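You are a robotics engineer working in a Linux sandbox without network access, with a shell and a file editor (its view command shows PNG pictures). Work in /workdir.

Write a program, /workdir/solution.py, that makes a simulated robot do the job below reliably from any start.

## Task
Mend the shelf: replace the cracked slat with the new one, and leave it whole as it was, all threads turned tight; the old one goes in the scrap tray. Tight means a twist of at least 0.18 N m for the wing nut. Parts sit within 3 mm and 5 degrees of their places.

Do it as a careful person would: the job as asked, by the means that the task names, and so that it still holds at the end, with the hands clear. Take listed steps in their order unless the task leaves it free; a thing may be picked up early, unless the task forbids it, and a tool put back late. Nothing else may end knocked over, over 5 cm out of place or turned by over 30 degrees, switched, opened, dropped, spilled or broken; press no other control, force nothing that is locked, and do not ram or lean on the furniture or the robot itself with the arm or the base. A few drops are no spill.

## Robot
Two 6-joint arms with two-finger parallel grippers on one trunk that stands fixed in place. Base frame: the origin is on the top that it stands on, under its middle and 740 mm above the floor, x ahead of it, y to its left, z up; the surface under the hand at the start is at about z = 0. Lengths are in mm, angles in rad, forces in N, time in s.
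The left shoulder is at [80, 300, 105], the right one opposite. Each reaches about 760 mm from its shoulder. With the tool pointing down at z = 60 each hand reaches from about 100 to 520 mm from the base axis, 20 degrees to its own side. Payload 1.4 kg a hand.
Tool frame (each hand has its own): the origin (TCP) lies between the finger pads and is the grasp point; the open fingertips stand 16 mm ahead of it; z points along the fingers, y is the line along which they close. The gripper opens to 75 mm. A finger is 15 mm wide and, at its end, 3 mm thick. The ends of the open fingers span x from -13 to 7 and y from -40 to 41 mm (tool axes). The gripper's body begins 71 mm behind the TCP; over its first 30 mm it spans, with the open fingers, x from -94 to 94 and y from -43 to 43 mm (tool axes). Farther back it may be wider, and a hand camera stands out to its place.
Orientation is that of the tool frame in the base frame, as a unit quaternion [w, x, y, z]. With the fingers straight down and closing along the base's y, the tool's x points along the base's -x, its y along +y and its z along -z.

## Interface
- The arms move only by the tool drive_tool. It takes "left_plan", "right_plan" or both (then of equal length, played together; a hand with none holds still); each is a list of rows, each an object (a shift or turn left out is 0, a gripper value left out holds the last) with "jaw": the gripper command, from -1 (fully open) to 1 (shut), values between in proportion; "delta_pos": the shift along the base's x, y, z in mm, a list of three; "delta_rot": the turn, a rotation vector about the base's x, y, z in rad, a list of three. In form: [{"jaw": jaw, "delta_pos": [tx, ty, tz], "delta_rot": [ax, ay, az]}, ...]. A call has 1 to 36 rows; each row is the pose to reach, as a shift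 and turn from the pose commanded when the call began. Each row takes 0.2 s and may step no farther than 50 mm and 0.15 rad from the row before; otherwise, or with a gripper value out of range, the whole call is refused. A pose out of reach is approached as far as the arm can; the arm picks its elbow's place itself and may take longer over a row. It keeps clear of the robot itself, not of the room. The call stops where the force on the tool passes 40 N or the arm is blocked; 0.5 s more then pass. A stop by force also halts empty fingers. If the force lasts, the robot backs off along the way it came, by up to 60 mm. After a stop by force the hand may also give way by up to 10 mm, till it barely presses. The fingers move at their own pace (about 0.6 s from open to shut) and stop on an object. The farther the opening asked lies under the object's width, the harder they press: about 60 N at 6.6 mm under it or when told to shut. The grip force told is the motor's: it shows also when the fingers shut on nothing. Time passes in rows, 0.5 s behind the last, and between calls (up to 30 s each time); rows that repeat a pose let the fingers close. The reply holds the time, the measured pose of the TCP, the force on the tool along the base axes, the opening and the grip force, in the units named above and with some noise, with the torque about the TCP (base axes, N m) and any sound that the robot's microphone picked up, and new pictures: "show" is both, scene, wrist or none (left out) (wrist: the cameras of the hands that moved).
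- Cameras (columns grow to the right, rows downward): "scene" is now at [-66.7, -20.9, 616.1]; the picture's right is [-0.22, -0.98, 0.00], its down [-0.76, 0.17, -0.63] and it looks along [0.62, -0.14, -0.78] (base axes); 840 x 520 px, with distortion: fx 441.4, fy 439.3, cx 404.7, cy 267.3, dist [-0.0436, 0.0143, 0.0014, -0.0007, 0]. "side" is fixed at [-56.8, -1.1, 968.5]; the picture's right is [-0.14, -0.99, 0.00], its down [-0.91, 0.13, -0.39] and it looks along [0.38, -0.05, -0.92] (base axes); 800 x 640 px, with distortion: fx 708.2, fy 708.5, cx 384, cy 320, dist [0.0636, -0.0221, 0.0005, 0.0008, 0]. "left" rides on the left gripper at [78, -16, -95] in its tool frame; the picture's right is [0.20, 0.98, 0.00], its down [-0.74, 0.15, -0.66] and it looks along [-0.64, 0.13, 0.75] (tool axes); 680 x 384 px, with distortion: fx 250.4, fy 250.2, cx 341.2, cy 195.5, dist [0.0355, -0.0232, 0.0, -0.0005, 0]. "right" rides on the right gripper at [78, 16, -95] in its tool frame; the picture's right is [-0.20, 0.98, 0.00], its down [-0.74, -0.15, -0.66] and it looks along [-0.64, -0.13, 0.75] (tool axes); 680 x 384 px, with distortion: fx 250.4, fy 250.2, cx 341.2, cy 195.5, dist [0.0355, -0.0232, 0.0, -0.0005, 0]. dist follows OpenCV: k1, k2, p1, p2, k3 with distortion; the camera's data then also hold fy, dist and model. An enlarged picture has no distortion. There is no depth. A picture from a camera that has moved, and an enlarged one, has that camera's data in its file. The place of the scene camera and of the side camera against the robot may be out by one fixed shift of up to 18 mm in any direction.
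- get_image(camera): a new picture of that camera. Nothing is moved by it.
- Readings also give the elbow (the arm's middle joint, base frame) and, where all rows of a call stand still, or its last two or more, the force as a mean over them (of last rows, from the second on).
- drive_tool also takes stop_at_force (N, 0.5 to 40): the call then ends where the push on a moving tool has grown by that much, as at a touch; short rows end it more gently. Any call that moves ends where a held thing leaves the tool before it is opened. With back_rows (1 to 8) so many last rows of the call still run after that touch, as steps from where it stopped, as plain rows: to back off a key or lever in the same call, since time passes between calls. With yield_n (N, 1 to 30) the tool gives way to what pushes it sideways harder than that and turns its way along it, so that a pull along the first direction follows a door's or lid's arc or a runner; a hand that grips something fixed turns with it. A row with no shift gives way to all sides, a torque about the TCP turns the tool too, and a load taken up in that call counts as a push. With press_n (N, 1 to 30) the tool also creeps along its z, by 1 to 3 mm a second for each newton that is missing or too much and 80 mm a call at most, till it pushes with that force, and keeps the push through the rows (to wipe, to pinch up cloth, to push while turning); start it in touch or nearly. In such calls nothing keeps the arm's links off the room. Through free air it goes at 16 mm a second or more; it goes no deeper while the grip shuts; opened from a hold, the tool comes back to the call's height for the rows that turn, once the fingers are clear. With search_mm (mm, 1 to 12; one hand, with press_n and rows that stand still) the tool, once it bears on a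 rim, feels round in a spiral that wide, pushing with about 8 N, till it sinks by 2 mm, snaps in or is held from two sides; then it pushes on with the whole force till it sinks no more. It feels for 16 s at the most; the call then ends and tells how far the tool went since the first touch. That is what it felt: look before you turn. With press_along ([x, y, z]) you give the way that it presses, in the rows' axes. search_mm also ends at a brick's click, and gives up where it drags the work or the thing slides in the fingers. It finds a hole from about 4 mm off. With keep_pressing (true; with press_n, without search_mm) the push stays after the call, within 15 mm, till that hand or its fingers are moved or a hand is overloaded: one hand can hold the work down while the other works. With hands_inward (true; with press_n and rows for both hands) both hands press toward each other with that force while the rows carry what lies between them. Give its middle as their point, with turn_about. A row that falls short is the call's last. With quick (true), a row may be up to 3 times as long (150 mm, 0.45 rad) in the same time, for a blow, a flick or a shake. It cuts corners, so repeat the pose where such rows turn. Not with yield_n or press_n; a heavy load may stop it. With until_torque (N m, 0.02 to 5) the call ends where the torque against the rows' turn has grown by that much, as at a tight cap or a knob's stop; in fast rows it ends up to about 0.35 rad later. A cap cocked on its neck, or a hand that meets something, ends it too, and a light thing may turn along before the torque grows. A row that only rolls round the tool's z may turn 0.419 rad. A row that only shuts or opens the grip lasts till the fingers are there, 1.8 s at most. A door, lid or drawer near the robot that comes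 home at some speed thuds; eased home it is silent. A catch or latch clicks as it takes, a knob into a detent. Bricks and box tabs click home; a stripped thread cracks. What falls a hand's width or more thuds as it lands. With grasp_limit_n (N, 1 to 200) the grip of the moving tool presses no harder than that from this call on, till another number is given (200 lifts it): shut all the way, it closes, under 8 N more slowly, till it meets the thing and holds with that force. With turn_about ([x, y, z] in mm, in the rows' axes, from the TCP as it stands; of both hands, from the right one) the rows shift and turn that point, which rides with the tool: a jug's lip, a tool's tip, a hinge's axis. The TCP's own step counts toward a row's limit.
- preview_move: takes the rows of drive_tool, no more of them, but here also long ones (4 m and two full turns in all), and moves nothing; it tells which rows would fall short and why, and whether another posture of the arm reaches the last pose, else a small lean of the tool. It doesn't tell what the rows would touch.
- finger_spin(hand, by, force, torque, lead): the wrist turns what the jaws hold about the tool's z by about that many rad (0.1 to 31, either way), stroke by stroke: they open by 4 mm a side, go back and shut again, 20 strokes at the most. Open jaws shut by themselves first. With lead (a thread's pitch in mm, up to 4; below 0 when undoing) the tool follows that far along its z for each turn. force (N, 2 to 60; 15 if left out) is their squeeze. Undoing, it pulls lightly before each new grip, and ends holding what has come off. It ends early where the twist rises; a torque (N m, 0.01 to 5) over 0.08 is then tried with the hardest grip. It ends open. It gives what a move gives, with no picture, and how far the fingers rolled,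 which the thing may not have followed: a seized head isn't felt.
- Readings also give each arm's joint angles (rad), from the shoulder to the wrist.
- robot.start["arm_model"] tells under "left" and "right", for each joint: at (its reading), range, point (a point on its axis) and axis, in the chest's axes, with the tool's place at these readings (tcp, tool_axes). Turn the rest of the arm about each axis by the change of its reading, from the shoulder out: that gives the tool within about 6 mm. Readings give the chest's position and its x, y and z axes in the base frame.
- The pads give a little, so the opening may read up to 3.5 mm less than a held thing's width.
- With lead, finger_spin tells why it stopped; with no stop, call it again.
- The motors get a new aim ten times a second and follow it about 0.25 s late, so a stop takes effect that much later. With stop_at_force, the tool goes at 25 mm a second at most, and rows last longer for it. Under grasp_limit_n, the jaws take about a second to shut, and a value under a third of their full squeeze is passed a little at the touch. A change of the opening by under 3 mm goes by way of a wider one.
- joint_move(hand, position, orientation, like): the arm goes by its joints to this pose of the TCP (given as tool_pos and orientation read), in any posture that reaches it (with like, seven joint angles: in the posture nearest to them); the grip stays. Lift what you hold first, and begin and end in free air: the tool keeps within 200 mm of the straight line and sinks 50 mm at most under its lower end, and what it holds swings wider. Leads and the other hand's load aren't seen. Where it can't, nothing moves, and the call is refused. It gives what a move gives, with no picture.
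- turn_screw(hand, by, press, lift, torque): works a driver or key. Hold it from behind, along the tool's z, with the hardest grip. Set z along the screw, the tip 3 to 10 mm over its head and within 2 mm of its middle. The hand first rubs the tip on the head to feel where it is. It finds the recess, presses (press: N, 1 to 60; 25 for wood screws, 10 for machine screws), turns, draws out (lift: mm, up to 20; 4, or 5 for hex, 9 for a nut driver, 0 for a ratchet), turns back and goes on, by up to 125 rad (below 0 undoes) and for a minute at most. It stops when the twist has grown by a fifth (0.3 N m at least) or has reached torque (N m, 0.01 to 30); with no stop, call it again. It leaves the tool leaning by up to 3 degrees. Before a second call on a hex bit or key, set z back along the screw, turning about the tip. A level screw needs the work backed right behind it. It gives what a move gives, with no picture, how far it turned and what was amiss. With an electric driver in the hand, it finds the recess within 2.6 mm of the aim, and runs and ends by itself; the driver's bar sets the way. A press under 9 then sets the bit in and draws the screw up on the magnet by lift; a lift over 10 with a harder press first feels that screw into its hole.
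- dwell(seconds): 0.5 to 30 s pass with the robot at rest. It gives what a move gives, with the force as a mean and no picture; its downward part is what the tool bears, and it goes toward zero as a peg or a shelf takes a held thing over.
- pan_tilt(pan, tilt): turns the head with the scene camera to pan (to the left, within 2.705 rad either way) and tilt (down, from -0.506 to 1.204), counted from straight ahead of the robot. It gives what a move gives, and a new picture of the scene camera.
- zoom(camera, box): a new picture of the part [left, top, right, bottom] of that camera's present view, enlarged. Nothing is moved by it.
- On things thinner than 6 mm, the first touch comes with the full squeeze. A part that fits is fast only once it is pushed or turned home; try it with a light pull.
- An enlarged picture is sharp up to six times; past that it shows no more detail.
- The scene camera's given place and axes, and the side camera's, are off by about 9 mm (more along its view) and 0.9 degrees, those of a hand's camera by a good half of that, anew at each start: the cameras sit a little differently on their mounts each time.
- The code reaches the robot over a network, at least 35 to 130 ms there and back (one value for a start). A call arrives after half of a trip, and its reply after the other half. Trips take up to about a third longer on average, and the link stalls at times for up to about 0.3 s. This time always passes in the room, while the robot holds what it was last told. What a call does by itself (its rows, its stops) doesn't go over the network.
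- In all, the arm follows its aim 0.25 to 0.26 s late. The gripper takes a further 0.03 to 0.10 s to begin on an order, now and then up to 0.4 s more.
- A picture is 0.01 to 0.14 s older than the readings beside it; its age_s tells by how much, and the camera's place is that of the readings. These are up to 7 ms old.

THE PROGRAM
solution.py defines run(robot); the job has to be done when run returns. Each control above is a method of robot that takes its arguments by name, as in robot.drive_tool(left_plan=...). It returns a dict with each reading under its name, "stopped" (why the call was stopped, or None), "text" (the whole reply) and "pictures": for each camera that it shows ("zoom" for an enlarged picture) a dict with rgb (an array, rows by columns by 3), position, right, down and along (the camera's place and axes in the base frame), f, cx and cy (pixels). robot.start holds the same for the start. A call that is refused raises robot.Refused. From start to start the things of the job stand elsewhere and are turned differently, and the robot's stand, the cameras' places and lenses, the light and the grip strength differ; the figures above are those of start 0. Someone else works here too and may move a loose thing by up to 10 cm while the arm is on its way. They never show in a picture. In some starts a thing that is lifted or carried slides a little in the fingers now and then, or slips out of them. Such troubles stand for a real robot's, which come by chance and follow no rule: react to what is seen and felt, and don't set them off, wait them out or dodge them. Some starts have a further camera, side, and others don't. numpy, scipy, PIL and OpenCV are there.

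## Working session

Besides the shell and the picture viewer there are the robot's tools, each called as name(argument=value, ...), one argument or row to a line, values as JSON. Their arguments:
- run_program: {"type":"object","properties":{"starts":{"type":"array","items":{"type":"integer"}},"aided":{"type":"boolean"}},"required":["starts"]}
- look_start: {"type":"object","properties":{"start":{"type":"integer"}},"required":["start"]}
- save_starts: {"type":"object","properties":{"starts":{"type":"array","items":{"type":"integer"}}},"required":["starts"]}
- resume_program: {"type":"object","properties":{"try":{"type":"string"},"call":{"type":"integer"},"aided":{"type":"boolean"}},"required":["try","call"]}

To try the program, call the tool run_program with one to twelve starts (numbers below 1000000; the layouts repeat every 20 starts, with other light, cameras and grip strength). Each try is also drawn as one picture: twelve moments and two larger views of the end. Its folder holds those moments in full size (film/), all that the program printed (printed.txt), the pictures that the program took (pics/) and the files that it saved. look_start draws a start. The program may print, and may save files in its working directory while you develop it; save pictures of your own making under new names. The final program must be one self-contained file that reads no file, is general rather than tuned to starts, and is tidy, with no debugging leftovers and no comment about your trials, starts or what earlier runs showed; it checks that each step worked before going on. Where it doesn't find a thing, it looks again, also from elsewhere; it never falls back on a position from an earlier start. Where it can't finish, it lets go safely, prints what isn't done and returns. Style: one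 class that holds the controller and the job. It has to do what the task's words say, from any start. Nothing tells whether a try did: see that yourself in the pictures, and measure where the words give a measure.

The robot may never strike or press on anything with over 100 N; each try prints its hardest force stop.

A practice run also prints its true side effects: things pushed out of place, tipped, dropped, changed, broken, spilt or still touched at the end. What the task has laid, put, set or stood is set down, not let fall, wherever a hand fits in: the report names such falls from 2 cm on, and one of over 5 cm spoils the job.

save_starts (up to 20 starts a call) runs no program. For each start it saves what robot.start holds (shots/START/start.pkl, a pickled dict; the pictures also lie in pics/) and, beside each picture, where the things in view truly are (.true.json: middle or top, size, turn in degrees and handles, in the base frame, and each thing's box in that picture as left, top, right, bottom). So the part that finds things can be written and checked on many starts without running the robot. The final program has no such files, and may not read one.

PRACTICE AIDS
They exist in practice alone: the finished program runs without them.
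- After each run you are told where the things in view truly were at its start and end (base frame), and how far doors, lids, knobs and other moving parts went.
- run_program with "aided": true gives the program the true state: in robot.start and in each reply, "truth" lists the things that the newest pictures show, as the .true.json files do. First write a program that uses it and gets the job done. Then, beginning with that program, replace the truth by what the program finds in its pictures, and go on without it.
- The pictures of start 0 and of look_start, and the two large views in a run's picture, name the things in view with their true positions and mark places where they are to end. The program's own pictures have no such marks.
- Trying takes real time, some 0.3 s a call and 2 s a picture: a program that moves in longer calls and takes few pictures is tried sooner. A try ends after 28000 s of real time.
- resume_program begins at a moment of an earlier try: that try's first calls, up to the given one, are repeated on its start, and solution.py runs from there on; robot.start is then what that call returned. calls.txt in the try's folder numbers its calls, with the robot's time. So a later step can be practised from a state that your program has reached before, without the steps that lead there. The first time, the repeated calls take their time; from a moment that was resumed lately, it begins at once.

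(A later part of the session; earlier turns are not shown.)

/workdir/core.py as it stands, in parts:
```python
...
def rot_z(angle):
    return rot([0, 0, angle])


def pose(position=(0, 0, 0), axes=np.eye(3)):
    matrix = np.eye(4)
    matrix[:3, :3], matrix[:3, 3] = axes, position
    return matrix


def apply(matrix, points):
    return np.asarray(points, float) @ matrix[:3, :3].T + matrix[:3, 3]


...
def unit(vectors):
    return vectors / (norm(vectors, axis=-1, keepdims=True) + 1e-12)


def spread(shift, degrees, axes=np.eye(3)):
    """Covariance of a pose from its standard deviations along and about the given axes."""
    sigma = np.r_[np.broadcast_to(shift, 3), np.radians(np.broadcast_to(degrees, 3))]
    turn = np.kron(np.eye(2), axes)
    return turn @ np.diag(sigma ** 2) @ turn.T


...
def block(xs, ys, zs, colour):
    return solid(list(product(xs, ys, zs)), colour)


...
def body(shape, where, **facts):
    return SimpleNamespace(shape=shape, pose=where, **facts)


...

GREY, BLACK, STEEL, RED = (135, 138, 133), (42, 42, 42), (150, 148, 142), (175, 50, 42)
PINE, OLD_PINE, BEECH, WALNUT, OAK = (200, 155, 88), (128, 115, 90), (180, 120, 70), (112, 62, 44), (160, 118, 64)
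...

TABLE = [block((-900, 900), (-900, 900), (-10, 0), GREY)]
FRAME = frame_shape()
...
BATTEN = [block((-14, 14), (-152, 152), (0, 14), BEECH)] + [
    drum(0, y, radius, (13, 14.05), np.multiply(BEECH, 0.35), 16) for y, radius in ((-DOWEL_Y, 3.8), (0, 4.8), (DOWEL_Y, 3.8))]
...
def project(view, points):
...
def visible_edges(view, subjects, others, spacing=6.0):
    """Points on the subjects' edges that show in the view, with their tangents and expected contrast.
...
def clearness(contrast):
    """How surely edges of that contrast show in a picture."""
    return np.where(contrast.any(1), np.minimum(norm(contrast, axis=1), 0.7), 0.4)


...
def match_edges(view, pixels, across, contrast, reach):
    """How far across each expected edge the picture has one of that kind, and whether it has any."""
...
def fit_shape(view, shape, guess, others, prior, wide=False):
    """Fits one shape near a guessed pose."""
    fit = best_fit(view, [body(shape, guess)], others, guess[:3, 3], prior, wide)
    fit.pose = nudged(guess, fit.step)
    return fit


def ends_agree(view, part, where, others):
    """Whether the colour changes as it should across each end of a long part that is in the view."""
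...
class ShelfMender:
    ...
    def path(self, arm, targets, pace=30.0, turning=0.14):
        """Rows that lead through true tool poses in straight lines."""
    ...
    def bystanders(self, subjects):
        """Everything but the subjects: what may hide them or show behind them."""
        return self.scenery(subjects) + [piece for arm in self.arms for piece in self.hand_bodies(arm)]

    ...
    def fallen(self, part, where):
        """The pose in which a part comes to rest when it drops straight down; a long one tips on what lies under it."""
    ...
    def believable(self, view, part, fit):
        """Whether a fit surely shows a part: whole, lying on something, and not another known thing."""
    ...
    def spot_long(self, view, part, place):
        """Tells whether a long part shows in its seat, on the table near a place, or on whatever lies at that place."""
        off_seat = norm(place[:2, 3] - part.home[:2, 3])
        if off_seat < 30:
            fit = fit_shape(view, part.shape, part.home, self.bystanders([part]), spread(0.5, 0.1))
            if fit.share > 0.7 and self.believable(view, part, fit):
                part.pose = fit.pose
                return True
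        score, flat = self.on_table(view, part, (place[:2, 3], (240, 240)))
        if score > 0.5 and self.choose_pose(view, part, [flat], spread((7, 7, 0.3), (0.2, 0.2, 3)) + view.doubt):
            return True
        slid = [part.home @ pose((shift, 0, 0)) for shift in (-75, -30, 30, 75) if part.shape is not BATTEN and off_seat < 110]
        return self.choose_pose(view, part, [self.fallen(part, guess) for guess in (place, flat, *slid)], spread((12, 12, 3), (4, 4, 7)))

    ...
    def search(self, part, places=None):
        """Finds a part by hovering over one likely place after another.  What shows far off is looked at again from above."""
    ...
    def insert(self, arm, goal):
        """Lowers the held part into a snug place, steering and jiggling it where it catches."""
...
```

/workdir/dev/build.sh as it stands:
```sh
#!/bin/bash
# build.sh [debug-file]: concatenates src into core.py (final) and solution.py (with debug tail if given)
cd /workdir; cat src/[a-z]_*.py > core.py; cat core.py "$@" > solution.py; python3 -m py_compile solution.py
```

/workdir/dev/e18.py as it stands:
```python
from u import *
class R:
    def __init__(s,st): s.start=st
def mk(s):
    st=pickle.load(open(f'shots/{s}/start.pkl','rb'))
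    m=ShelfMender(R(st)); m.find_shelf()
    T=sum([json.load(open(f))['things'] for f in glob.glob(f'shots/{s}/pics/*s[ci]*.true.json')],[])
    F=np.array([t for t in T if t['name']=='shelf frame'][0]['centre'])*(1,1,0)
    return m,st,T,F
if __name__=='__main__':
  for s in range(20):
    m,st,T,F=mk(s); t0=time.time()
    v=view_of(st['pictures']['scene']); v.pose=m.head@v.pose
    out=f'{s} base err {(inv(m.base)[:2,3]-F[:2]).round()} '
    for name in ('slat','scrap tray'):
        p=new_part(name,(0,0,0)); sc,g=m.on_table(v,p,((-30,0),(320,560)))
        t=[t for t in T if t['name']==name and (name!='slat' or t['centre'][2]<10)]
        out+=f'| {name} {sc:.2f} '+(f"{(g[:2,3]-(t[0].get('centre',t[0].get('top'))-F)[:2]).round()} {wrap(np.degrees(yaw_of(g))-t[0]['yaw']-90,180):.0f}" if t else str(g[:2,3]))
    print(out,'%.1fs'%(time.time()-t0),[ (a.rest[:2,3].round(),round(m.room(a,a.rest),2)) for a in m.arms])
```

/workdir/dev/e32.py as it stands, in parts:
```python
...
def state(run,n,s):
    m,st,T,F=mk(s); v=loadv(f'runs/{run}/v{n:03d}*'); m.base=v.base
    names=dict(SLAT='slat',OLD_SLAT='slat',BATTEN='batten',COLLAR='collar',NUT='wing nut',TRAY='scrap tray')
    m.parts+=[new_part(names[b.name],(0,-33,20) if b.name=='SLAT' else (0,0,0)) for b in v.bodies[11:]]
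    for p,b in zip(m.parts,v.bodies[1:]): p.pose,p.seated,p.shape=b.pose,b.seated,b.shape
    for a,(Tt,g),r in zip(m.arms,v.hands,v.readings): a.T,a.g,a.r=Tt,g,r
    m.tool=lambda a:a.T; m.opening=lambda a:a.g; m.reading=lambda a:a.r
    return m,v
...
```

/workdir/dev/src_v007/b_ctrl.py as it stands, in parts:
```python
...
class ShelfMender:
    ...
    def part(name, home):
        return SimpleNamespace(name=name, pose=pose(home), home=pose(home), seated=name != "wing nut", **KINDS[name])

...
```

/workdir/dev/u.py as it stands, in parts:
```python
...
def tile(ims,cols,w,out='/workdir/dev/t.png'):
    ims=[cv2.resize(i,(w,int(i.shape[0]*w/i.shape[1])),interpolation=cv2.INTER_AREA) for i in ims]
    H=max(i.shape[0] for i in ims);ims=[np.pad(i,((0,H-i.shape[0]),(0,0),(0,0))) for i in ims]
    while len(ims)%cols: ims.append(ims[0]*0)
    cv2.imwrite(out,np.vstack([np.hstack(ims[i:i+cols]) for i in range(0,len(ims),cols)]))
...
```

View /workdir/dev/t.png

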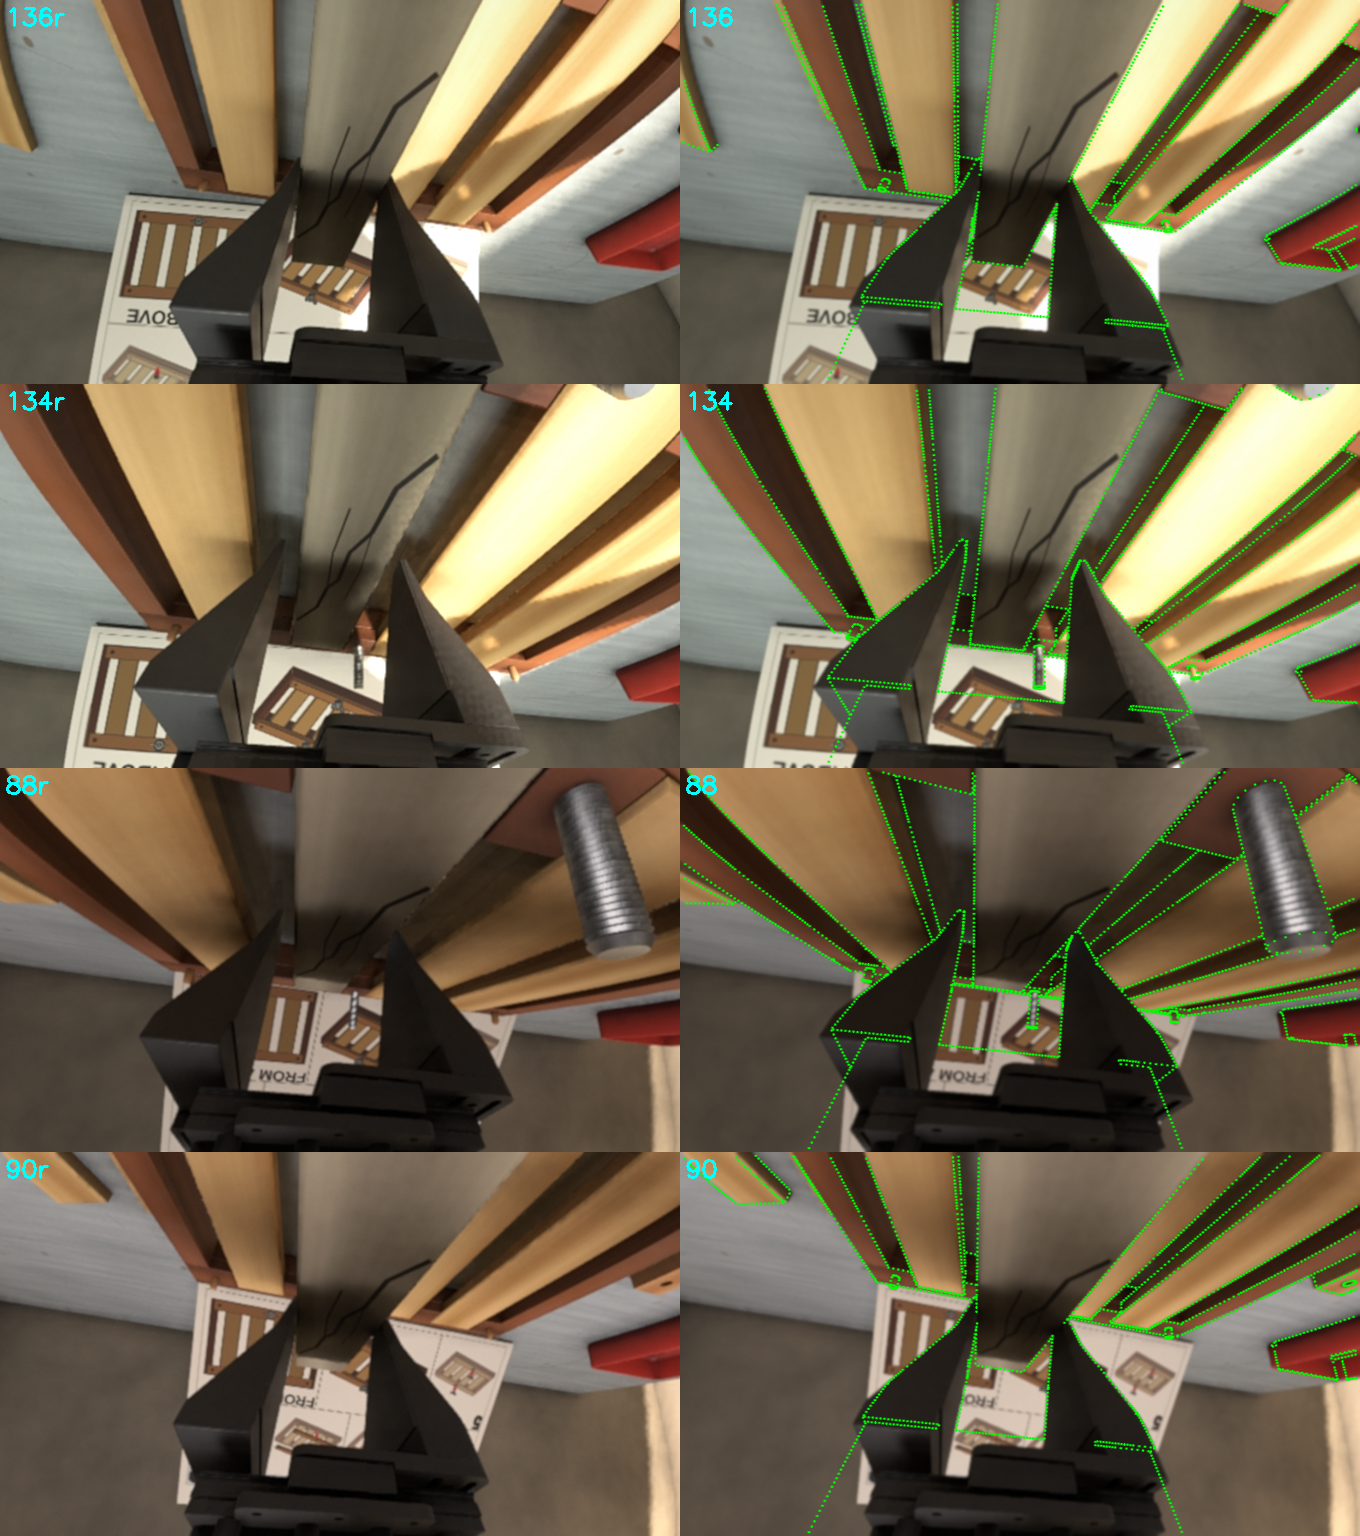

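```bash
cd /workdir && dev/L 014_start41 405 520 | grep -v "look v\|< reach\|< ease" | cut -c1-210 | head -120
```

```text
405 1034s     fit v125 cracked slat True 0.58/26 0.56/23 [0.1 -32.8 20.0 y0.0 t0.0] true [  1. -33.  20.] y0 t0
408 1041s     fit v126 cracked slat False 0.38/19 0.41/21 [0.1 -32.8 20.0 y0.0 t0.0] true [  1. -33.  20.] y0 t0
408 1041s   !! SETBACK in pick the cracked slat is not where it was
408 1041s   > empty_hand
410 1046s   > search cracked slat
412 1053s     on_table 0.90 [-7.9 -40.8 0.0 y0.0 t0.0]
412 1053s     choose v127 cracked slat False 0.66/48 0.47/33 guess [-7.9 -40.8 0.0 y0.0 t0.0] [0.1 -32.8 20.0 y0.0 t0.0] true [  1. -33.  20.] y0 t0
412 1053s     choose v127 cracked slat True 0.60/57 0.54/37 0.53/38 guess [0.1 -32.8 20.0 y0.0 t0.0] [2.0 -22.8 29.9 y-1.8 t5.8] true [  1. -33.  20.] y0 t0
412 1053s   > search scrap tray
415 1066s     on_table 0.98 [6.0 376.0 0.0 y0.0 t0.0]
415 1066s   > pick cracked slat
417 1075s     fit v129 cracked slat False 0.04/1 0.37/21 [2.0 -22.8 29.9 y-1.8 t5.8] true [  1. -33.  20.] y0 t0
417 1075s   !! SETBACK in pick the cracked slat is not where it was
417 1075s   > empty_hand
419 1080s   > search cracked slat
421 1085s   > search scrap tray
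423 1092s     on_table 0.98 [6.0 380.0 0.0 y0.0 t0.0]
423 1092s   > pick cracked slat
425 1100s     fit v132 cracked slat True 0.79/53 0.78/53 [0.4 -32.8 19.9 y0.3 t0.0] true [  1. -33.  20.] y0 t0
428 1108s     fit v133 cracked slat True 0.70/61 0.74/63 [0.5 -32.8 19.8 y0.2 t0.0] true [  1. -33.  20.] y0 t0
430 1113s    < grasp None [0.5 -32.8 19.8 y0.2 t0.0] true [  1. -33.  20.] y0 t0 gap 43.0 F [ 0.5 -1.2  0.6] Tz -0.02
432 1116s    < lifts True [-0.2 -31.7 27.2 y0.3 t0.6] true [  0. -32.  27.] y0 t1 gap 43.0 F [-1.4  1.1 -2.3] Tz 0.00
432 1116s   > place left
434 1119s      fit v135 cracked slat True 0.65/66 0.64/61 0.61/61 [-1.2 -29.8 73.1 y0.2 t1.8] true [ -1. -31.  55.] y1 t8
434 1119s    < hoist None [-1.2 -29.8 73.1 y0.2 t1.8] true [ -1. -31.  55.] y1 t8 gap 43.0 F [-4.6  4.7 -4.4] Tz 0.00
435 1119s    !! drive_tool stopped in row 1 (left hand): the held thing left the tool; the commanded pose is now the measured one []
435 1121s    !! SETBACK in carry the cracked slat slipped out of the fingers
435 1121s   > empty_hand
437 1125s   > search cracked slat
439 1132s     on_table 0.90 [-1.2 -41.8 0.0 y0.0 t0.0]
439 1132s     choose v136 cracked slat False 0.10/4 0.21/21 guess [-1.2 -41.8 0.0 y0.0 t0.0] [-0.3 -30.4 77.1 y0.0 t1.5] true [ -8. -28.  31.] y-1 t0
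439 1132s     choose v136 cracked slat False 0.38/36 0.35/30 0.34/30 guess [-1.2 -29.8 20.0 y0.2 t0.0] [-0.3 -30.4 77.1 y0.0 t1.5] true [ -8. -28.  31.] y-1 t0
441 1140s     on_table 0.88 [-9.2 -37.8 0.0 y0.0 t0.0]
441 1140s     choose v137 cracked slat False 0.27/30 0.43/32 guess [-9.2 -37.8 0.0 y0.0 t0.0] [-0.3 -30.4 77.1 y0.0 t1.5] true [ -8. -28.  31.] y-1 t0
441 1140s     choose v137 cracked slat True 0.69/11 0.66/14 0.65/14 guess [-1.2 -29.8 20.0 y0.2 t0.0] [-72.8 -29.0 24.5 y-5.5 t11.9] true [ -8. -28.  31.] y-1 t0
443 1149s     on_table 0.88 [-28.8 -41.0 0.0 y0.0 t0.0]
443 1149s     choose v138 cracked slat False 0.17/24 guess [-28.8 -41.0 0.0 y0.0 t0.0] [-0.3 -30.4 77.1 y0.0 t1.5] true [ -8. -28.  31.] y-1 t0
443 1149s     choose v138 cracked slat False 0.41/25 0.39/26 0.28/28 guess [-72.8 -29.0 26.8 y-5.5 t16.0] [-0.3 -30.4 77.1 y0.0 t1.5] true [ -8. -28.  31.] y-1 t0
445 1157s     on_table 0.85 [-32.8 -37.0 0.0 y0.0 t0.0]
445 1157s     choose v139 cracked slat False 0.23/24 guess [-32.8 -37.0 0.0 y0.0 t0.0] [-0.3 -30.4 77.1 y0.0 t1.5] true [ -8. -28.  31.] y-1 t0
445 1157s     choose v139 cracked slat False 0.39/23 0.35/24 0.34/24 guess [-72.8 -29.0 26.8 y-5.5 t16.0] [-0.3 -30.4 77.1 y0.0 t1.5] true [ -8. -28.  31.] y-1 t0
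447 1165s     on_table 0.85 [-32.8 -29.0 0.0 y0.0 t0.0]
447 1165s     choose v140 cracked slat False 0.19/14 guess [-32.8 -29.0 0.0 y0.0 t0.0] [-0.3 -30.4 77.1 y0.0 t1.5] true [ -8. -28.  31.] y-1 t0
447 1165s     choose v140 cracked slat False 0.66/20 0.53/23 0.48/15 guess [-72.8 -29.0 26.8 y-5.5 t16.0] [-0.3 -30.4 77.1 y0.0 t1.5] true [ -8. -28.  31.] y-1 t0
449 1174s     on_table 0.43 [-118.0 -488.0 0.0 y-54.0 t0.0]
451 1183s     on_table 0.84 [26.0 -656.0 0.0 y-24.0 t0.0]
451 1183s     choose v141 cracked slat False 0.02/1 guess [26.0 -656.0 0.0 y-24.0 t0.0] [-0.3 -30.4 77.1 y0.0 t1.5] true [ -8. -28.  31.] y-1 t0
451 1183s     choose v141 cracked slat False 0.00/0 0.04/2 guess [-118.0 -488.0 -0.0 y-54.0 t0.0] [-0.3 -30.4 77.1 y0.0 t1.5] true [ -8. -28.  31.] y-1 t0
453 1192s     on_table 0.84 [-134.0 -676.0 0.0 y0.0 t0.0]
453 1192s     choose v142 cracked slat False 0.04/1 guess [-134.0 -676.0 0.0 y0.0 t0.0] [-0.3 -30.4 77.1 y0.0 t1.5] true [ -8. -28.  31.] y-1 t0
453 1192s     choose v142 cracked slat False 0.00/0 0.00/0 guess [-118.0 -488.0 -0.0 y-54.0 t0.0] [-0.3 -30.4 77.1 y0.0 t1.5] true [ -8. -28.  31.] y-1 t0
455 1198s     on_table 0.85 [-222.0 -684.0 0.0 y0.0 t0.0]
455 1198s     choose v143 cracked slat False 0.00/0 guess [-222.0 -684.0 0.0 y0.0 t0.0] [-0.3 -30.4 77.1 y0.0 t1.5] true [ -8. -28.  31.] y-1 t0
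455 1198s     choose v143 cracked slat False 0.05/1 0.00/0 guess [-118.0 -488.0 -0.0 y-54.0 t0.0] [-0.3 -30.4 77.1 y0.0 t1.5] true [ -8. -28.  31.] y-1 t0
456 1198s     on_table 0.48 [-134.0 -496.0 0.0 y-54.0 t0.0]
457 1198s     on_table 0.38 [-10.0 164.0 0.0 y0.0 t0.0]
460 1218s     on_table 0.88 [-30.0 -48.0 0.0 y0.0 t0.0]
460 1218s     choose v144 cracked slat False 0.08/16 guess [-30.0 -48.0 0.0 y0.0 t0.0] [-0.3 -30.4 77.1 y0.0 t1.5] true [ -8. -28.  31.] y-1 t0
460 1218s     choose v144 cracked slat False 0.35/40 0.27/23 guess [-10.0 164.0 24.3 y0.0 t34.4] [-0.3 -30.4 77.1 y0.0 t1.5] true [ -8. -28.  31.] y-1 t0
462 1225s     on_table 0.86 [-30.0 -48.0 0.0 y0.0 t0.0]
462 1225s     choose v145 cracked slat False 0.23/31 guess [-30.0 -48.0 0.0 y0.0 t0.0] [-0.3 -30.4 77.1 y0.0 t1.5] true [ -8. -28.  31.] y-1 t0
462 1225s     choose v145 cracked slat False 0.42/27 0.61/55 guess [-10.0 164.0 24.3 y0.0 t34.4] [-0.3 -30.4 77.1 y0.0 t1.5] true [ -8. -28.  31.] y-1 t0
464 1232s     on_table 0.48 [50.0 36.0 0.0 y-90.0 t0.0]
464 1232s     choose v146 cracked slat False 0.56/51 0.43/18 guess [-10.0 164.0 24.3 y0.0 t34.4] [-0.3 -30.4 77.1 y0.0 t1.5] true [ -8. -28.  31.] y-1 t0
465 1232s     on_table 0.89 [-26.0 -36.0 0.0 y0.0 t0.0]
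467 1242s     on_table 0.89 [-30.0 -40.0 0.0 y0.0 t0.0]
467 1242s     choose v147 cracked slat False 0.17/25 guess [-30.0 -40.0 0.0 y0.0 t0.0] [-0.3 -30.4 77.1 y0.0 t1.5] true [ -8. -28.  31.] y-1 t0
467 1242s     choose v147 cracked slat False 0.33/28 0.29/39 0.28/15 guess [30.0 0.0 32.0 y0.0 t0.0] [-0.3 -30.4 77.1 y0.0 t1.5] true [ -8. -28.  31.] y-1 t0
469 1250s     on_table 0.86 [-34.0 -40.0 0.0 y0.0 t0.0]
469 1250s     choose v148 cracked slat False 0.36/32 guess [-34.0 -40.0 0.0 y0.0 t0.0] [-0.3 -30.4 77.1 y0.0 t1.5] true [ -8. -28.  31.] y-1 t0
469 1250s     choose v148 cracked slat False 0.45/46 0.38/44 0.35/29 guess [30.0 0.0 32.0 y0.0 t0.0] [-0.3 -30.4 77.1 y0.0 t1.5] true [ -8. -28.  31.] y-1 t0
471 1258s     on_table 0.84 [-30.0 -28.0 0.0 y0.0 t0.0]
471 1258s     choose v149 cracked slat False 0.13/9 guess [-30.0 -28.0 0.0 y0.0 t0.0] [-0.3 -30.4 77.1 y0.0 t1.5] true [ -8. -28.  31.] y-1 t0
471 1258s     choose v149 cracked slat False 0.50/22 0.46/21 0.43/22 guess [30.0 0.0 32.0 y0.0 t0.0] [-0.3 -30.4 77.1 y0.0 t1.5] true [ -8. -28.  31.] y-1 t0
474 1274s     on_table 0.84 [34.0 -26.0 0.0 y-18.0 t0.0]
474 1274s     choose v150 cracked slat False 0.35/9 guess [34.0 -26.0 0.0 y-18.0 t0.0] [-0.3 -30.4 77.1 y0.0 t1.5] true [ -8. -28.  31.] y-1 t0
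474 1274s     choose v150 cracked slat False 0.38/21 0.44/38 guess [30.0 -170.0 22.3 y0.0 t34.4] [-0.3 -30.4 77.1 y0.0 t1.5] true [ -8. -28.  31.] y-1 t0
476 1283s     on_table 0.56 [50.0 -26.0 0.0 y84.0 t0.0]
476 1283s     choose v151 cracked slat False 0.10/5 guess [50.0 -26.0 0.0 y84.0 t0.0] [-0.3 -30.4 77.1 y0.0 t1.5] true [ -8. -28.  31.] y-1 t0
476 1283s     choose v151 cracked slat False 0.55/33 0.27/13 guess [30.0 -170.0 22.3 y0.0 t34.4] [-0.3 -30.4 77.1 y0.0 t1.5] true [ -8. -28.  31.] y-1 t0
478 1289s     on_table 0.87 [-30.0 -2.0 0.0 y0.0 t0.0]
478 1289s     choose v152 cracked slat False 0.25/35 guess [-30.0 -2.0 0.0 y0.0 t0.0] [-0.3 -30.4 77.1 y0.0 t1.5] true [ -8. -28.  31.] y-1 t0
478 1289s     choose v152 cracked slat False 0.12/8 0.56/75 guess [30.0 -170.0 22.3 y0.0 t34.4] [-0.3 -30.4 77.1 y0.0 t1.5] true [ -8. -28.  31.] y-1 t0
480 1297s     on_table 0.86 [-32.0 -16.0 0.0 y0.0 t0.0]
480 1297s     choose v153 cracked slat False 0.46/41 guess [-32.0 -16.0 0.0 y0.0 t0.0] [-0.3 -30.4 77.1 y0.0 t1.5] true [ -8. -28.  31.] y-1 t0
480 1297s     choose v153 cracked slat False 0.17/15 0.47/37 guess [-160.0 0.0 22.7 y0.0 t10.6] [-0.3 -30.4 77.1 y0.0 t1.5] true [ -8. -28.  31.] y-1 t0
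482 1303s     on_table 0.55 [-36.0 36.0 0.0 y48.0 t0.0]
482 1303s     choose v154 cracked slat False 0.00/0 guess [-36.0 36.0 0.0 y48.0 t0.0] [-0.3 -30.4 77.1 y0.0 t1.5] true [ -8. -28.  31.] y-1 t0
482 1303s     choose v154 cracked slat False 0.22/20 0.13/13 guess [-160.0 0.0 22.7 y0.0 t10.6] [-0.3 -30.4 77.1 y0.0 t1.5] true [ -8. -28.  31.] y-1 t0
484 1312s     on_table 0.83 [-36.0 -20.0 0.0 y0.0 t0.0]
484 1312s     choose v155 cracked slat False 0.26/14 guess [-36.0 -20.0 0.0 y0.0 t0.0] [-0.3 -30.4 77.1 y0.0 t1.5] true [ -8. -28.  31.] y-1 t0
484 1312s     choose v155 cracked slat False 0.17/17 0.22/12 guess [-160.0 0.0 22.7 y0.0 t10.6] [-0.3 -30.4 77.1 y0.0 t1.5] true [ -8. -28.  31.] y-1 t0
487 1327s     on_table 0.84 [30.0 -46.0 0.0 y0.0 t0.0]
487 1327s     choose v156 cracked slat False 0.39/12 guess [30.0 -46.0 0.0 y0.0 t0.0] [-0.3 -30.4 77.1 y0.0 t1.5] true [ -8. -28.  31.] y-1 t0
487 1327s     choose v156 cracked slat False 0.06/3 0.48/37 guess [30.0 170.0 22.8 y0.0 t34.4] [-0.3 -30.4 77.1 y0.0 t1.5] true [ -8. -28.  31.] y-1 t0
489 1334s     on_table 0.88 [-30.0 -46.0 0.0 y0.0 t0.0]
489 1334s     choose v157 cracked slat False 0.38/19 guess [-30.0 -46.0 0.0 y0.0 t0.0] [-0.3 -30.4 77.1 y0.0 t1.5] true [ -8. -28.  31.] y-1 t0
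489 1334s     choose v157 cracked slat False 0.20/21 0.21/36 guess [30.0 170.0 22.8 y0.0 t34.4] [-0.3 -30.4 77.1 y0.0 t1.5] true [ -8. -28.  31.] y-1 t0
491 1340s     on_table 0.39 [50.0 142.0 0.0 y84.0 t0.0]
491 1340s     choose v158 cracked slat False 0.72/29 0.14/8 guess [30.0 170.0 22.8 y0.0 t34.4] [-0.3 -30.4 77.1 y0.0 t1.5] true [ -8. -28.  31.] y-1 t0
494 1354s     on_table 0.76 [-32.0 -34.0 0.0 y0.0 t0.0]
494 1354s     choose v159 cracked slat False 0.48/23 guess [-32.0 -34.0 0.0 y0.0 t0.0] [-0.3 -30.4 77.1 y0.0 t1.5] true [ -8. -28.  31.] y-1 t0
494 1354s     choose v159 cracked slat False 0.03/3 0.25/19 guess [-160.0 -170.0 17.9 y0.0 t30.9] [-0.3 -30.4 77.1 y0.0 t1.5] true [ -8. -28.  31.] y-1 t0
496 1363s     on_table 0.85 [-36.0 -6.0 0.0 y0.0 t0.0]
496 1363s     choose v160 cracked slat False 0.45/38 guess [-36.0 -6.0 0.0 y0.0 t0.0] [-0.3 -30.4 77.1 y0.0 t1.5] true [ -8. -28.  31.] y-1 t0
496 1363s     choose v160 cracked slat True 0.24/19 0.64/62 guess [-160.0 -170.0 17.9 y0.0 t30.9] [-15.7 -27.1 29.9 y-0.4 t0.9] true [ -8. -28.  31.] y-1 t0
498 1372s     on_table 0.88 [-15.7 -15.1 0.0 y0.0 t0.0]
498 1372s     choose v161 cracked slat False 0.09/5 0.57/39 guess [-15.7 -15.1 0.0 y0.0 t0.0] [-0.3 -30.4 77.1 y0.0 t1.5] true [ -8. -28.  31.] y-1 t0
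498 1372s     choose v161 cracked slat True 0.75/82 0.72/82 0.70/86 guess [-15.7 -27.1 32.0 y-0.4 t0.0] [-8.8 -26.7 29.7 y-1.0 t0.9] true [ -8. -28.  31.] y-1 t0
498 1372s   > search scrap tray
501 1388s     on_table 0.98 [6.0 380.0 0.0 y0.0 t0.0]
501 1388s   > pick cracked slat
503 1397s     fit v163 cracked slat False 0.44/17 0.20/23 [-8.8 -26.7 29.7 y-1.0 t0.9] true [ -8. -28.  31.] y-1 t0
503 1397s   !! SETBACK in pick the cracked slat is not where it was
503 1397s   > empty_hand
505 1402s   > search cracked slat
507 1409s     on_table 0.90 [-8.8 -38.7 0.0 y-1.0 t0.0]
507 1409s     choose v164 cracked slat False 0.14/6 0.13/19 guess [-8.8 -38.7 0.0 y-1.0 t0.0] [-8.8 -26.7 29.7 y-1.0 t0.9] true [ -8. -28.  31.] y-1 t0
507 1409s     choose v164 cracked slat False 0.56/45 0.34/26 0.29/18 guess [-8.8 -26.7 32.0 y-1.0 t0.0] [-8.8 -26.7 29.7 y-1.0 t0.9] true [ -8. -28.  31.] y-1 t0
509 1417s     on_table 0.89 [-8.8 -38.7 0.0 y-1.0 t0.0]
```

```bash
cd /workdir && grep -c "choose v[0-9]* \(cracked slat\|slat\|batten\)" runs/01[1-4]*/log.txt | tr '\n' ' '; echo; grep -h "slipped out\|turned in" runs/01[1-4]*/log.txt | sed 's/.*SETBACK in//' | sort | uniq -c
```

```text
runs/011_start0/log.txt:5 runs/011_start1/log.txt:13 runs/011_start11/log.txt:2 runs/011_start13/log.txt:1 runs/011_start14/log.txt:4 runs/011_start17/log.txt:1 runs/011_start2/log.txt:1 runs/011_start3/log.txt:1 runs/011_start4/log.txt:2 runs/011_start6/log.txt:11 runs/011_start8/log.txt:2 runs/011_start9/log.txt:5 runs/012_start20/log.txt:1 runs/012_start21/log.txt:1 runs/012_start22/log.txt:4 runs/012_start23/log.txt:1 runs/012_start24/log.txt:1 runs/012_start26/log.txt:2 runs/012_start28/log.txt:2 runs/012_start29/log.txt:1 runs/012_start31/log.txt:1 runs/012_start32/log.txt:3 runs/012_start36/log.txt:10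 runs/012_start39/log.txt:1 runs/013_start40/log.txt:2 runs/013_start42/log.txt:4 runs/013_start44/log.txt:1 runs/013_start45/log.txt:1 runs/013_start46/log.txt:1 runs/013_start47/log.txt:1 runs/013_start50/log.txt:1 runs/013_start53/log.txt:1 runs/013_start54/log.txt:10 runs/013_start55/log.txt:1 runs/013_start57/log.txt:1 runs/013_start58/log.txt:9 runs/014_start41/log.txt:63 runs/014_start43/log.txt:1 runs/014_start48/log.txt:2 runs/014_start49/log.txt:1 runs/014_start51/log.txt:1 runs/014_start52/log.txt:1 runs/014_start54/log.txt:1 runs/014_start56/log.txt:1 runs/014_start58/log.txt:1 runs/014_start59/log.txt:1 runs/014_start62/log.txt:4 runs/014_start65/log.txt:1 
      5  carry the collar slipped out of the fingers
      1  carry the cracked slat slipped out of the fingers
      1  carry the slat slipped out of the fingers
      6  carry the wing nut slipped out of the fingers
      1  hoist the batten slipped out of the fingers
     20  hoist the collar slipped out of the fingers
      1  hoist the cracked slat slipped out of the fingers
      1  hoist the slat slipped out of the fingers
     21  hoist the wing nut slipped out of the fingers
      1  jiggle the slat slipped out of the fingers
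     19  place the slat has turned in the fingers
      1  twist the wing nut slipped out of the fingers
```

```bash
cd /workdir && cat > dev/e51.py <<'EOF'
"""spot_long on all saved search views whose true part is over the frame"""
from e32 import *
import re,core
seen=set(); C=[]
for log in sorted(glob.glob('runs/01[1-4]*/log.txt')):
    last={}
    for l in open(log):
        m=re.search(r'choose v(\d+) (cracked slat|slat|batten) (True|False) .*guess \[(\S+) (\S+) (\S+) y(\S+) t\S+\] \[.*\] true \[(.*)\] y(\S+) t(\S+)',l)
        if m: last[int(m[1])]=(m[2],m[3],np.array([m[4],m[5],m[6]],float),float(m[7]),np.array(m[8].split(),float),m[10])
    for n,(name,r,g,y,t,tt) in last.items():
        if t[2]>5 or float(tt)>2:
            if norm(g[:2]-t[:2])<120: C.append((log[5:-8],n,name,r,g,y,t,tt))
tot=[0,0,0]
for run,n,name,r,g,y,t,tt in C[int(sys.argv[1])::2]:
    m,v=state(run,n,int(run.split('start')[1])%20); p=m.parts[v.tag]; t0=time.time()
    ok=m.spot_long(v,p,pose(g,rot_z(np.radians(y)))); e=apply(p.pose,(0,0,6))[:2]-t[:2]
    k=0 if not ok else 1 if norm(e)<9 else 2; tot[k]+=1
    print(run,n,name,r,'->',['-','ok','WRONG'][k],e.round() if ok else '',p.pose[2,3].round() if ok else '',t,tt,'%.0fs'%(time.time()-t0))
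print(tot)
EOF
dev/build.sh dev/dbg.py; (python3 dev/e51.py 0 > /tmp/a0 & python3 dev/e51.py 1 > /tmp/a1; wait); cat /tmp/a0 /tmp/a1 | sort
```

```text
011_start0 136 cracked slat False -> -   [ 74. 377.   4.] 11 1s
011_start0 137 cracked slat True -> WRONG [-19.  -0.] 3.0 [ 74. 377.   4.] 11 2s
011_start1 145 cracked slat False -> -   [  1. -34.  20.] 0 2s
011_start1 146 cracked slat True -> ok [1. 2.] 26.0 [  1. -34.  20.] 0 2s
011_start1 150 cracked slat False -> -   [  1. -34.  20.] 0 2s
011_start1 151 cracked slat True -> ok [1. 2.] 26.0 [  1. -34.  20.] 0 3s
011_start1 155 cracked slat False -> -   [  1. -33.  20.] 0 2s
011_start1 156 cracked slat True -> ok [-1.  1.] 20.0 [  1. -33.  20.] 0 0s
011_start11 146 batten True -> ok [-1.  1.] 33.0 [-94.   0.  32.] 0 2s
011_start6 147 slat True -> ok [6. 5.] -0.0 [ -30. -246.   -1.] 22 1s
011_start6 157 slat False -> -   [ -7. -32.  20.] 4 2s
011_start6 158 slat True -> ok [ 7. -1.] 20.0 [ -7. -32.  20.] 4 0s
012_start36 142 slat True -> ok [-1.  1.] 27.0 [-80. -33.   0.] 14 2s
012_start36 143 slat True -> ok [-0.  2.] 22.0 [-80. -33.   0.] 14 2s
012_start36 145 slat True -> ok [0. 1.] 23.0 [-80. -33.   0.] 14 2s
012_start36 147 slat True -> ok [-0.  2.] 23.0 [-80. -33.   0.] 14 2s
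012_start36 149 slat True -> ok [0. 2.] 23.0 [-80. -33.   0.] 14 2s
012_start36 151 slat True -> ok [-1.  2.] 23.0 [-80. -33.   0.] 14 2s
012_start36 153 slat True -> ok [-0.  2.] 23.0 [-80. -33.   0.] 14 2s
012_start36 155 slat True -> ok [0. 2.] 23.0 [-80. -33.   0.] 14 2s
012_start36 157 slat True -> ok [0. 1.] 23.0 [-80. -33.   0.] 14 2s
014_start41 127 cracked slat True -> ok [-0. -0.] 20.0 [  1. -33.  20.] 0 2s
014_start41 136 cracked slat False -> -   [ -8. -28.  31.] 0 2s
014_start41 137 cracked slat True -> WRONG [-64.  -1.] 24.0 [ -8. -28.  31.] 0 2s
014_start41 138 cracked slat False -> -   [ -8. -28.  31.] 0 2s
014_start41 139 cracked slat False -> -   [ -8. -28.  31.] 0 2s
014_start41 140 cracked slat False -> -   [ -8. -28.  31.] 0 1s
014_start41 147 cracked slat False -> -   [ -8. -28.  31.] 0 2s
014_start41 148 cracked slat False -> -   [ -8. -28.  31.] 0 2s
014_start41 149 cracked slat False -> -   [ -8. -28.  31.] 0 2s
014_start41 161 cracked slat True -> ok [-1.  1.] 30.0 [ -8. -28.  31.] 0 3s
014_start41 164 cracked slat False -> -   [ -8. -28.  31.] 0 2s
014_start41 165 cracked slat True -> ok [-0. -0.] 30.0 [ -8. -28.  31.] 0 3s
014_start41 169 cracked slat False -> -   [ -8. -28.  31.] 0 2s
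014_start41 170 cracked slat False -> -   [ -8. -28.  31.] 0 2s
014_start41 171 cracked slat True -> ok [-0.  0.] 31.0 [ -8. -28.  31.] 0 3s
[10, 8, 0]
[5, 11, 2]
```

```bash
cd /workdir && python3 - <<'EOF'
import sys; sys.path.insert(0,'dev'); from ed import *
sub(A,"TABLE = [block((-900, 900), (-900, 900), (-10, 0), GREY)]","TABLE = [block((-900, 900), (-900, 900), (-10, 0), GREY), block((-80, 80), (-140, 140), (-1, 0.02), SHADE)]")
sub(A,"GREY, BLACK, STEEL, RED = (135, 138, 133), (42, 42, 42),","GREY, SHADE, BLACK, STEEL, RED = (135, 138, 133), (81, 83, 80), (42, 42, 42),")
sub(C,"""        slid = [part.home @ pose((shift, 0, 0)) for shift in (-75, -30, 30, 75) if part.shape is not BATTEN and off_seat < 110]
""","""        shifts = [(x, 0, 0) for x in (-75, -30, 30, 75)] + [(0, y, 0) for y in (-7, 7)]
        slid = [part.home @ pose(shift) for shift in shifts if part.shape is not BATTEN and off_seat < 110]
""")
EOF
dev/build.sh dev/dbg.py; (python3 dev/e51.py 0 > /tmp/b0 & python3 dev/e51.py 1 > /tmp/b1; wait); cat /tmp/b0 /tmp/b1 | sort
```

```text
011_start0 136 cracked slat False -> -   [ 74. 377.   4.] 11 1s
011_start0 137 cracked slat True -> WRONG [-19.  -0.] 3.0 [ 74. 377.   4.] 11 2s
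011_start1 145 cracked slat False -> ok [ 2. -1.] 25.0 [  1. -34.  20.] 0 2s
011_start1 146 cracked slat True -> ok [1. 2.] 25.0 [  1. -34.  20.] 0 2s
011_start1 150 cracked slat False -> -   [  1. -34.  20.] 0 2s
011_start1 151 cracked slat True -> ok [0. 2.] 25.0 [  1. -34.  20.] 0 3s
011_start1 155 cracked slat False -> -   [  1. -33.  20.] 0 2s
011_start1 156 cracked slat True -> ok [-1.  0.] 20.0 [  1. -33.  20.] 0 0s
011_start11 146 batten True -> ok [-1.  1.] 33.0 [-94.   0.  32.] 0 2s
011_start6 147 slat True -> ok [6. 5.] -0.0 [ -30. -246.   -1.] 22 1s
011_start6 157 slat False -> -   [ -7. -32.  20.] 4 2s
011_start6 158 slat True -> ok [ 7. -1.] 20.0 [ -7. -32.  20.] 4 0s
012_start36 142 slat True -> ok [-1.  2.] 27.0 [-80. -33.   0.] 14 2s
012_start36 143 slat True -> ok [-0.  2.] 23.0 [-80. -33.   0.] 14 2s
012_start36 145 slat True -> ok [0. 1.] 23.0 [-80. -33.   0.] 14 3s
012_start36 147 slat True -> ok [-0.  2.] 23.0 [-80. -33.   0.] 14 2s
012_start36 149 slat True -> ok [0. 2.] 23.0 [-80. -33.   0.] 14 2s
012_start36 151 slat True -> ok [-1.  2.] 23.0 [-80. -33.   0.] 14 3s
012_start36 153 slat True -> ok [-0.  2.] 23.0 [-80. -33.   0.] 14 2s
012_start36 155 slat True -> ok [0. 1.] 23.0 [-80. -33.   0.] 14 2s
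012_start36 157 slat True -> ok [0. 1.] 23.0 [-80. -33.   0.] 14 2s
014_start41 127 cracked slat True -> ok [-0. -0.] 20.0 [  1. -33.  20.] 0 3s
014_start41 136 cracked slat False -> -   [ -8. -28.  31.] 0 2s
014_start41 137 cracked slat True -> WRONG [-63.  -1.] 25.0 [ -8. -28.  31.] 0 3s
014_start41 138 cracked slat False -> -   [ -8. -28.  31.] 0 2s
014_start41 139 cracked slat False -> -   [ -8. -28.  31.] 0 2s
014_start41 140 cracked slat False -> ok [-1.  1.] 26.0 [ -8. -28.  31.] 0 2s
014_start41 147 cracked slat False -> ok [ 3. -4.] 25.0 [ -8. -28.  31.] 0 2s
014_start41 148 cracked slat False -> -   [ -8. -28.  31.] 0 2s
014_start41 149 cracked slat False -> ok [-0.  0.] 18.0 [ -8. -28.  31.] 0 3s
014_start41 161 cracked slat True -> ok [-1.  1.] 30.0 [ -8. -28.  31.] 0 2s
014_start41 164 cracked slat False -> ok [-1.  0.] 31.0 [ -8. -28.  31.] 0 2s
014_start41 165 cracked slat True -> ok [ 0. -0.] 30.0 [ -8. -28.  31.] 0 3s
014_start41 169 cracked slat False -> WRONG [81. -1.] 25.0 [ -8. -28.  31.] 0 3s
014_start41 170 cracked slat False -> ok [-1.  0.] 31.0 [ -8. -28.  31.] 0 2s
014_start41 171 cracked slat True -> ok [-0.  0.] 31.0 [ -8. -28.  31.] 0 2s
[1, 14, 3]
[7, 11, 0]
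```

```bash
cd /workdir && cat > dev/e52.py <<'EOF'
from e32 import *
ims=[]
for n in (136,137,169,138):
    m,v=state('014_start41',n,1); p=m.parts[v.tag]; oth=m.bystanders([p])
    T=pose((-8.5,-28,31),rot_z(-0.015))
    f=fit_shape(v,p.shape,T,oth,spread(1,0.5)); print(n,f.share,f.count,f.pose[:3,3],m.believable(v,p,f),ends_agree(v,p,f.pose,oth), m.fallen(p,f.pose)[:3,3])
    P,t,c=visible_edges(v,[body(p.shape,f.pose)],oth); px=project(v,P); ac=unit(project(v,P+.1*t)-px)[:,::-1]*(-1,1)
    off,ok=match_edges(v,px,ac,c,2.5)
    im=cv2.resize(v.raw[:,:,::-1],None,fx=2,fy=2,interpolation=cv2.INTER_CUBIC)
    for u,o,k,w in zip(px,off,ok,clearness(c)): cv2.circle(im,tuple((u*2+.5).round().astype(int).tolist()),int(1+w*5),(0,255,0) if k and abs(o)<1.25 else (0,200,255) if k else (0,0,255),1)
    ims.append(im)
tile(ims,2,1000)
EOF
python3 dev/e52.py
```

```text
136 0.61323166 46 [ -8.77 -27.89  30.63] True True [ -8.77 -27.89  31.85]
137 0.7401824 68 [ -8.52 -27.86  30.81] True True [ -8.52 -27.86  26.75]
169 0.70570743 69 [ -8.59 -27.64  30.44] True True [ -8.59 -27.64  32.  ]
138 0.6858406 48 [ -8.61 -28.1   30.66] True True [ -8.61 -28.1   26.84]
```

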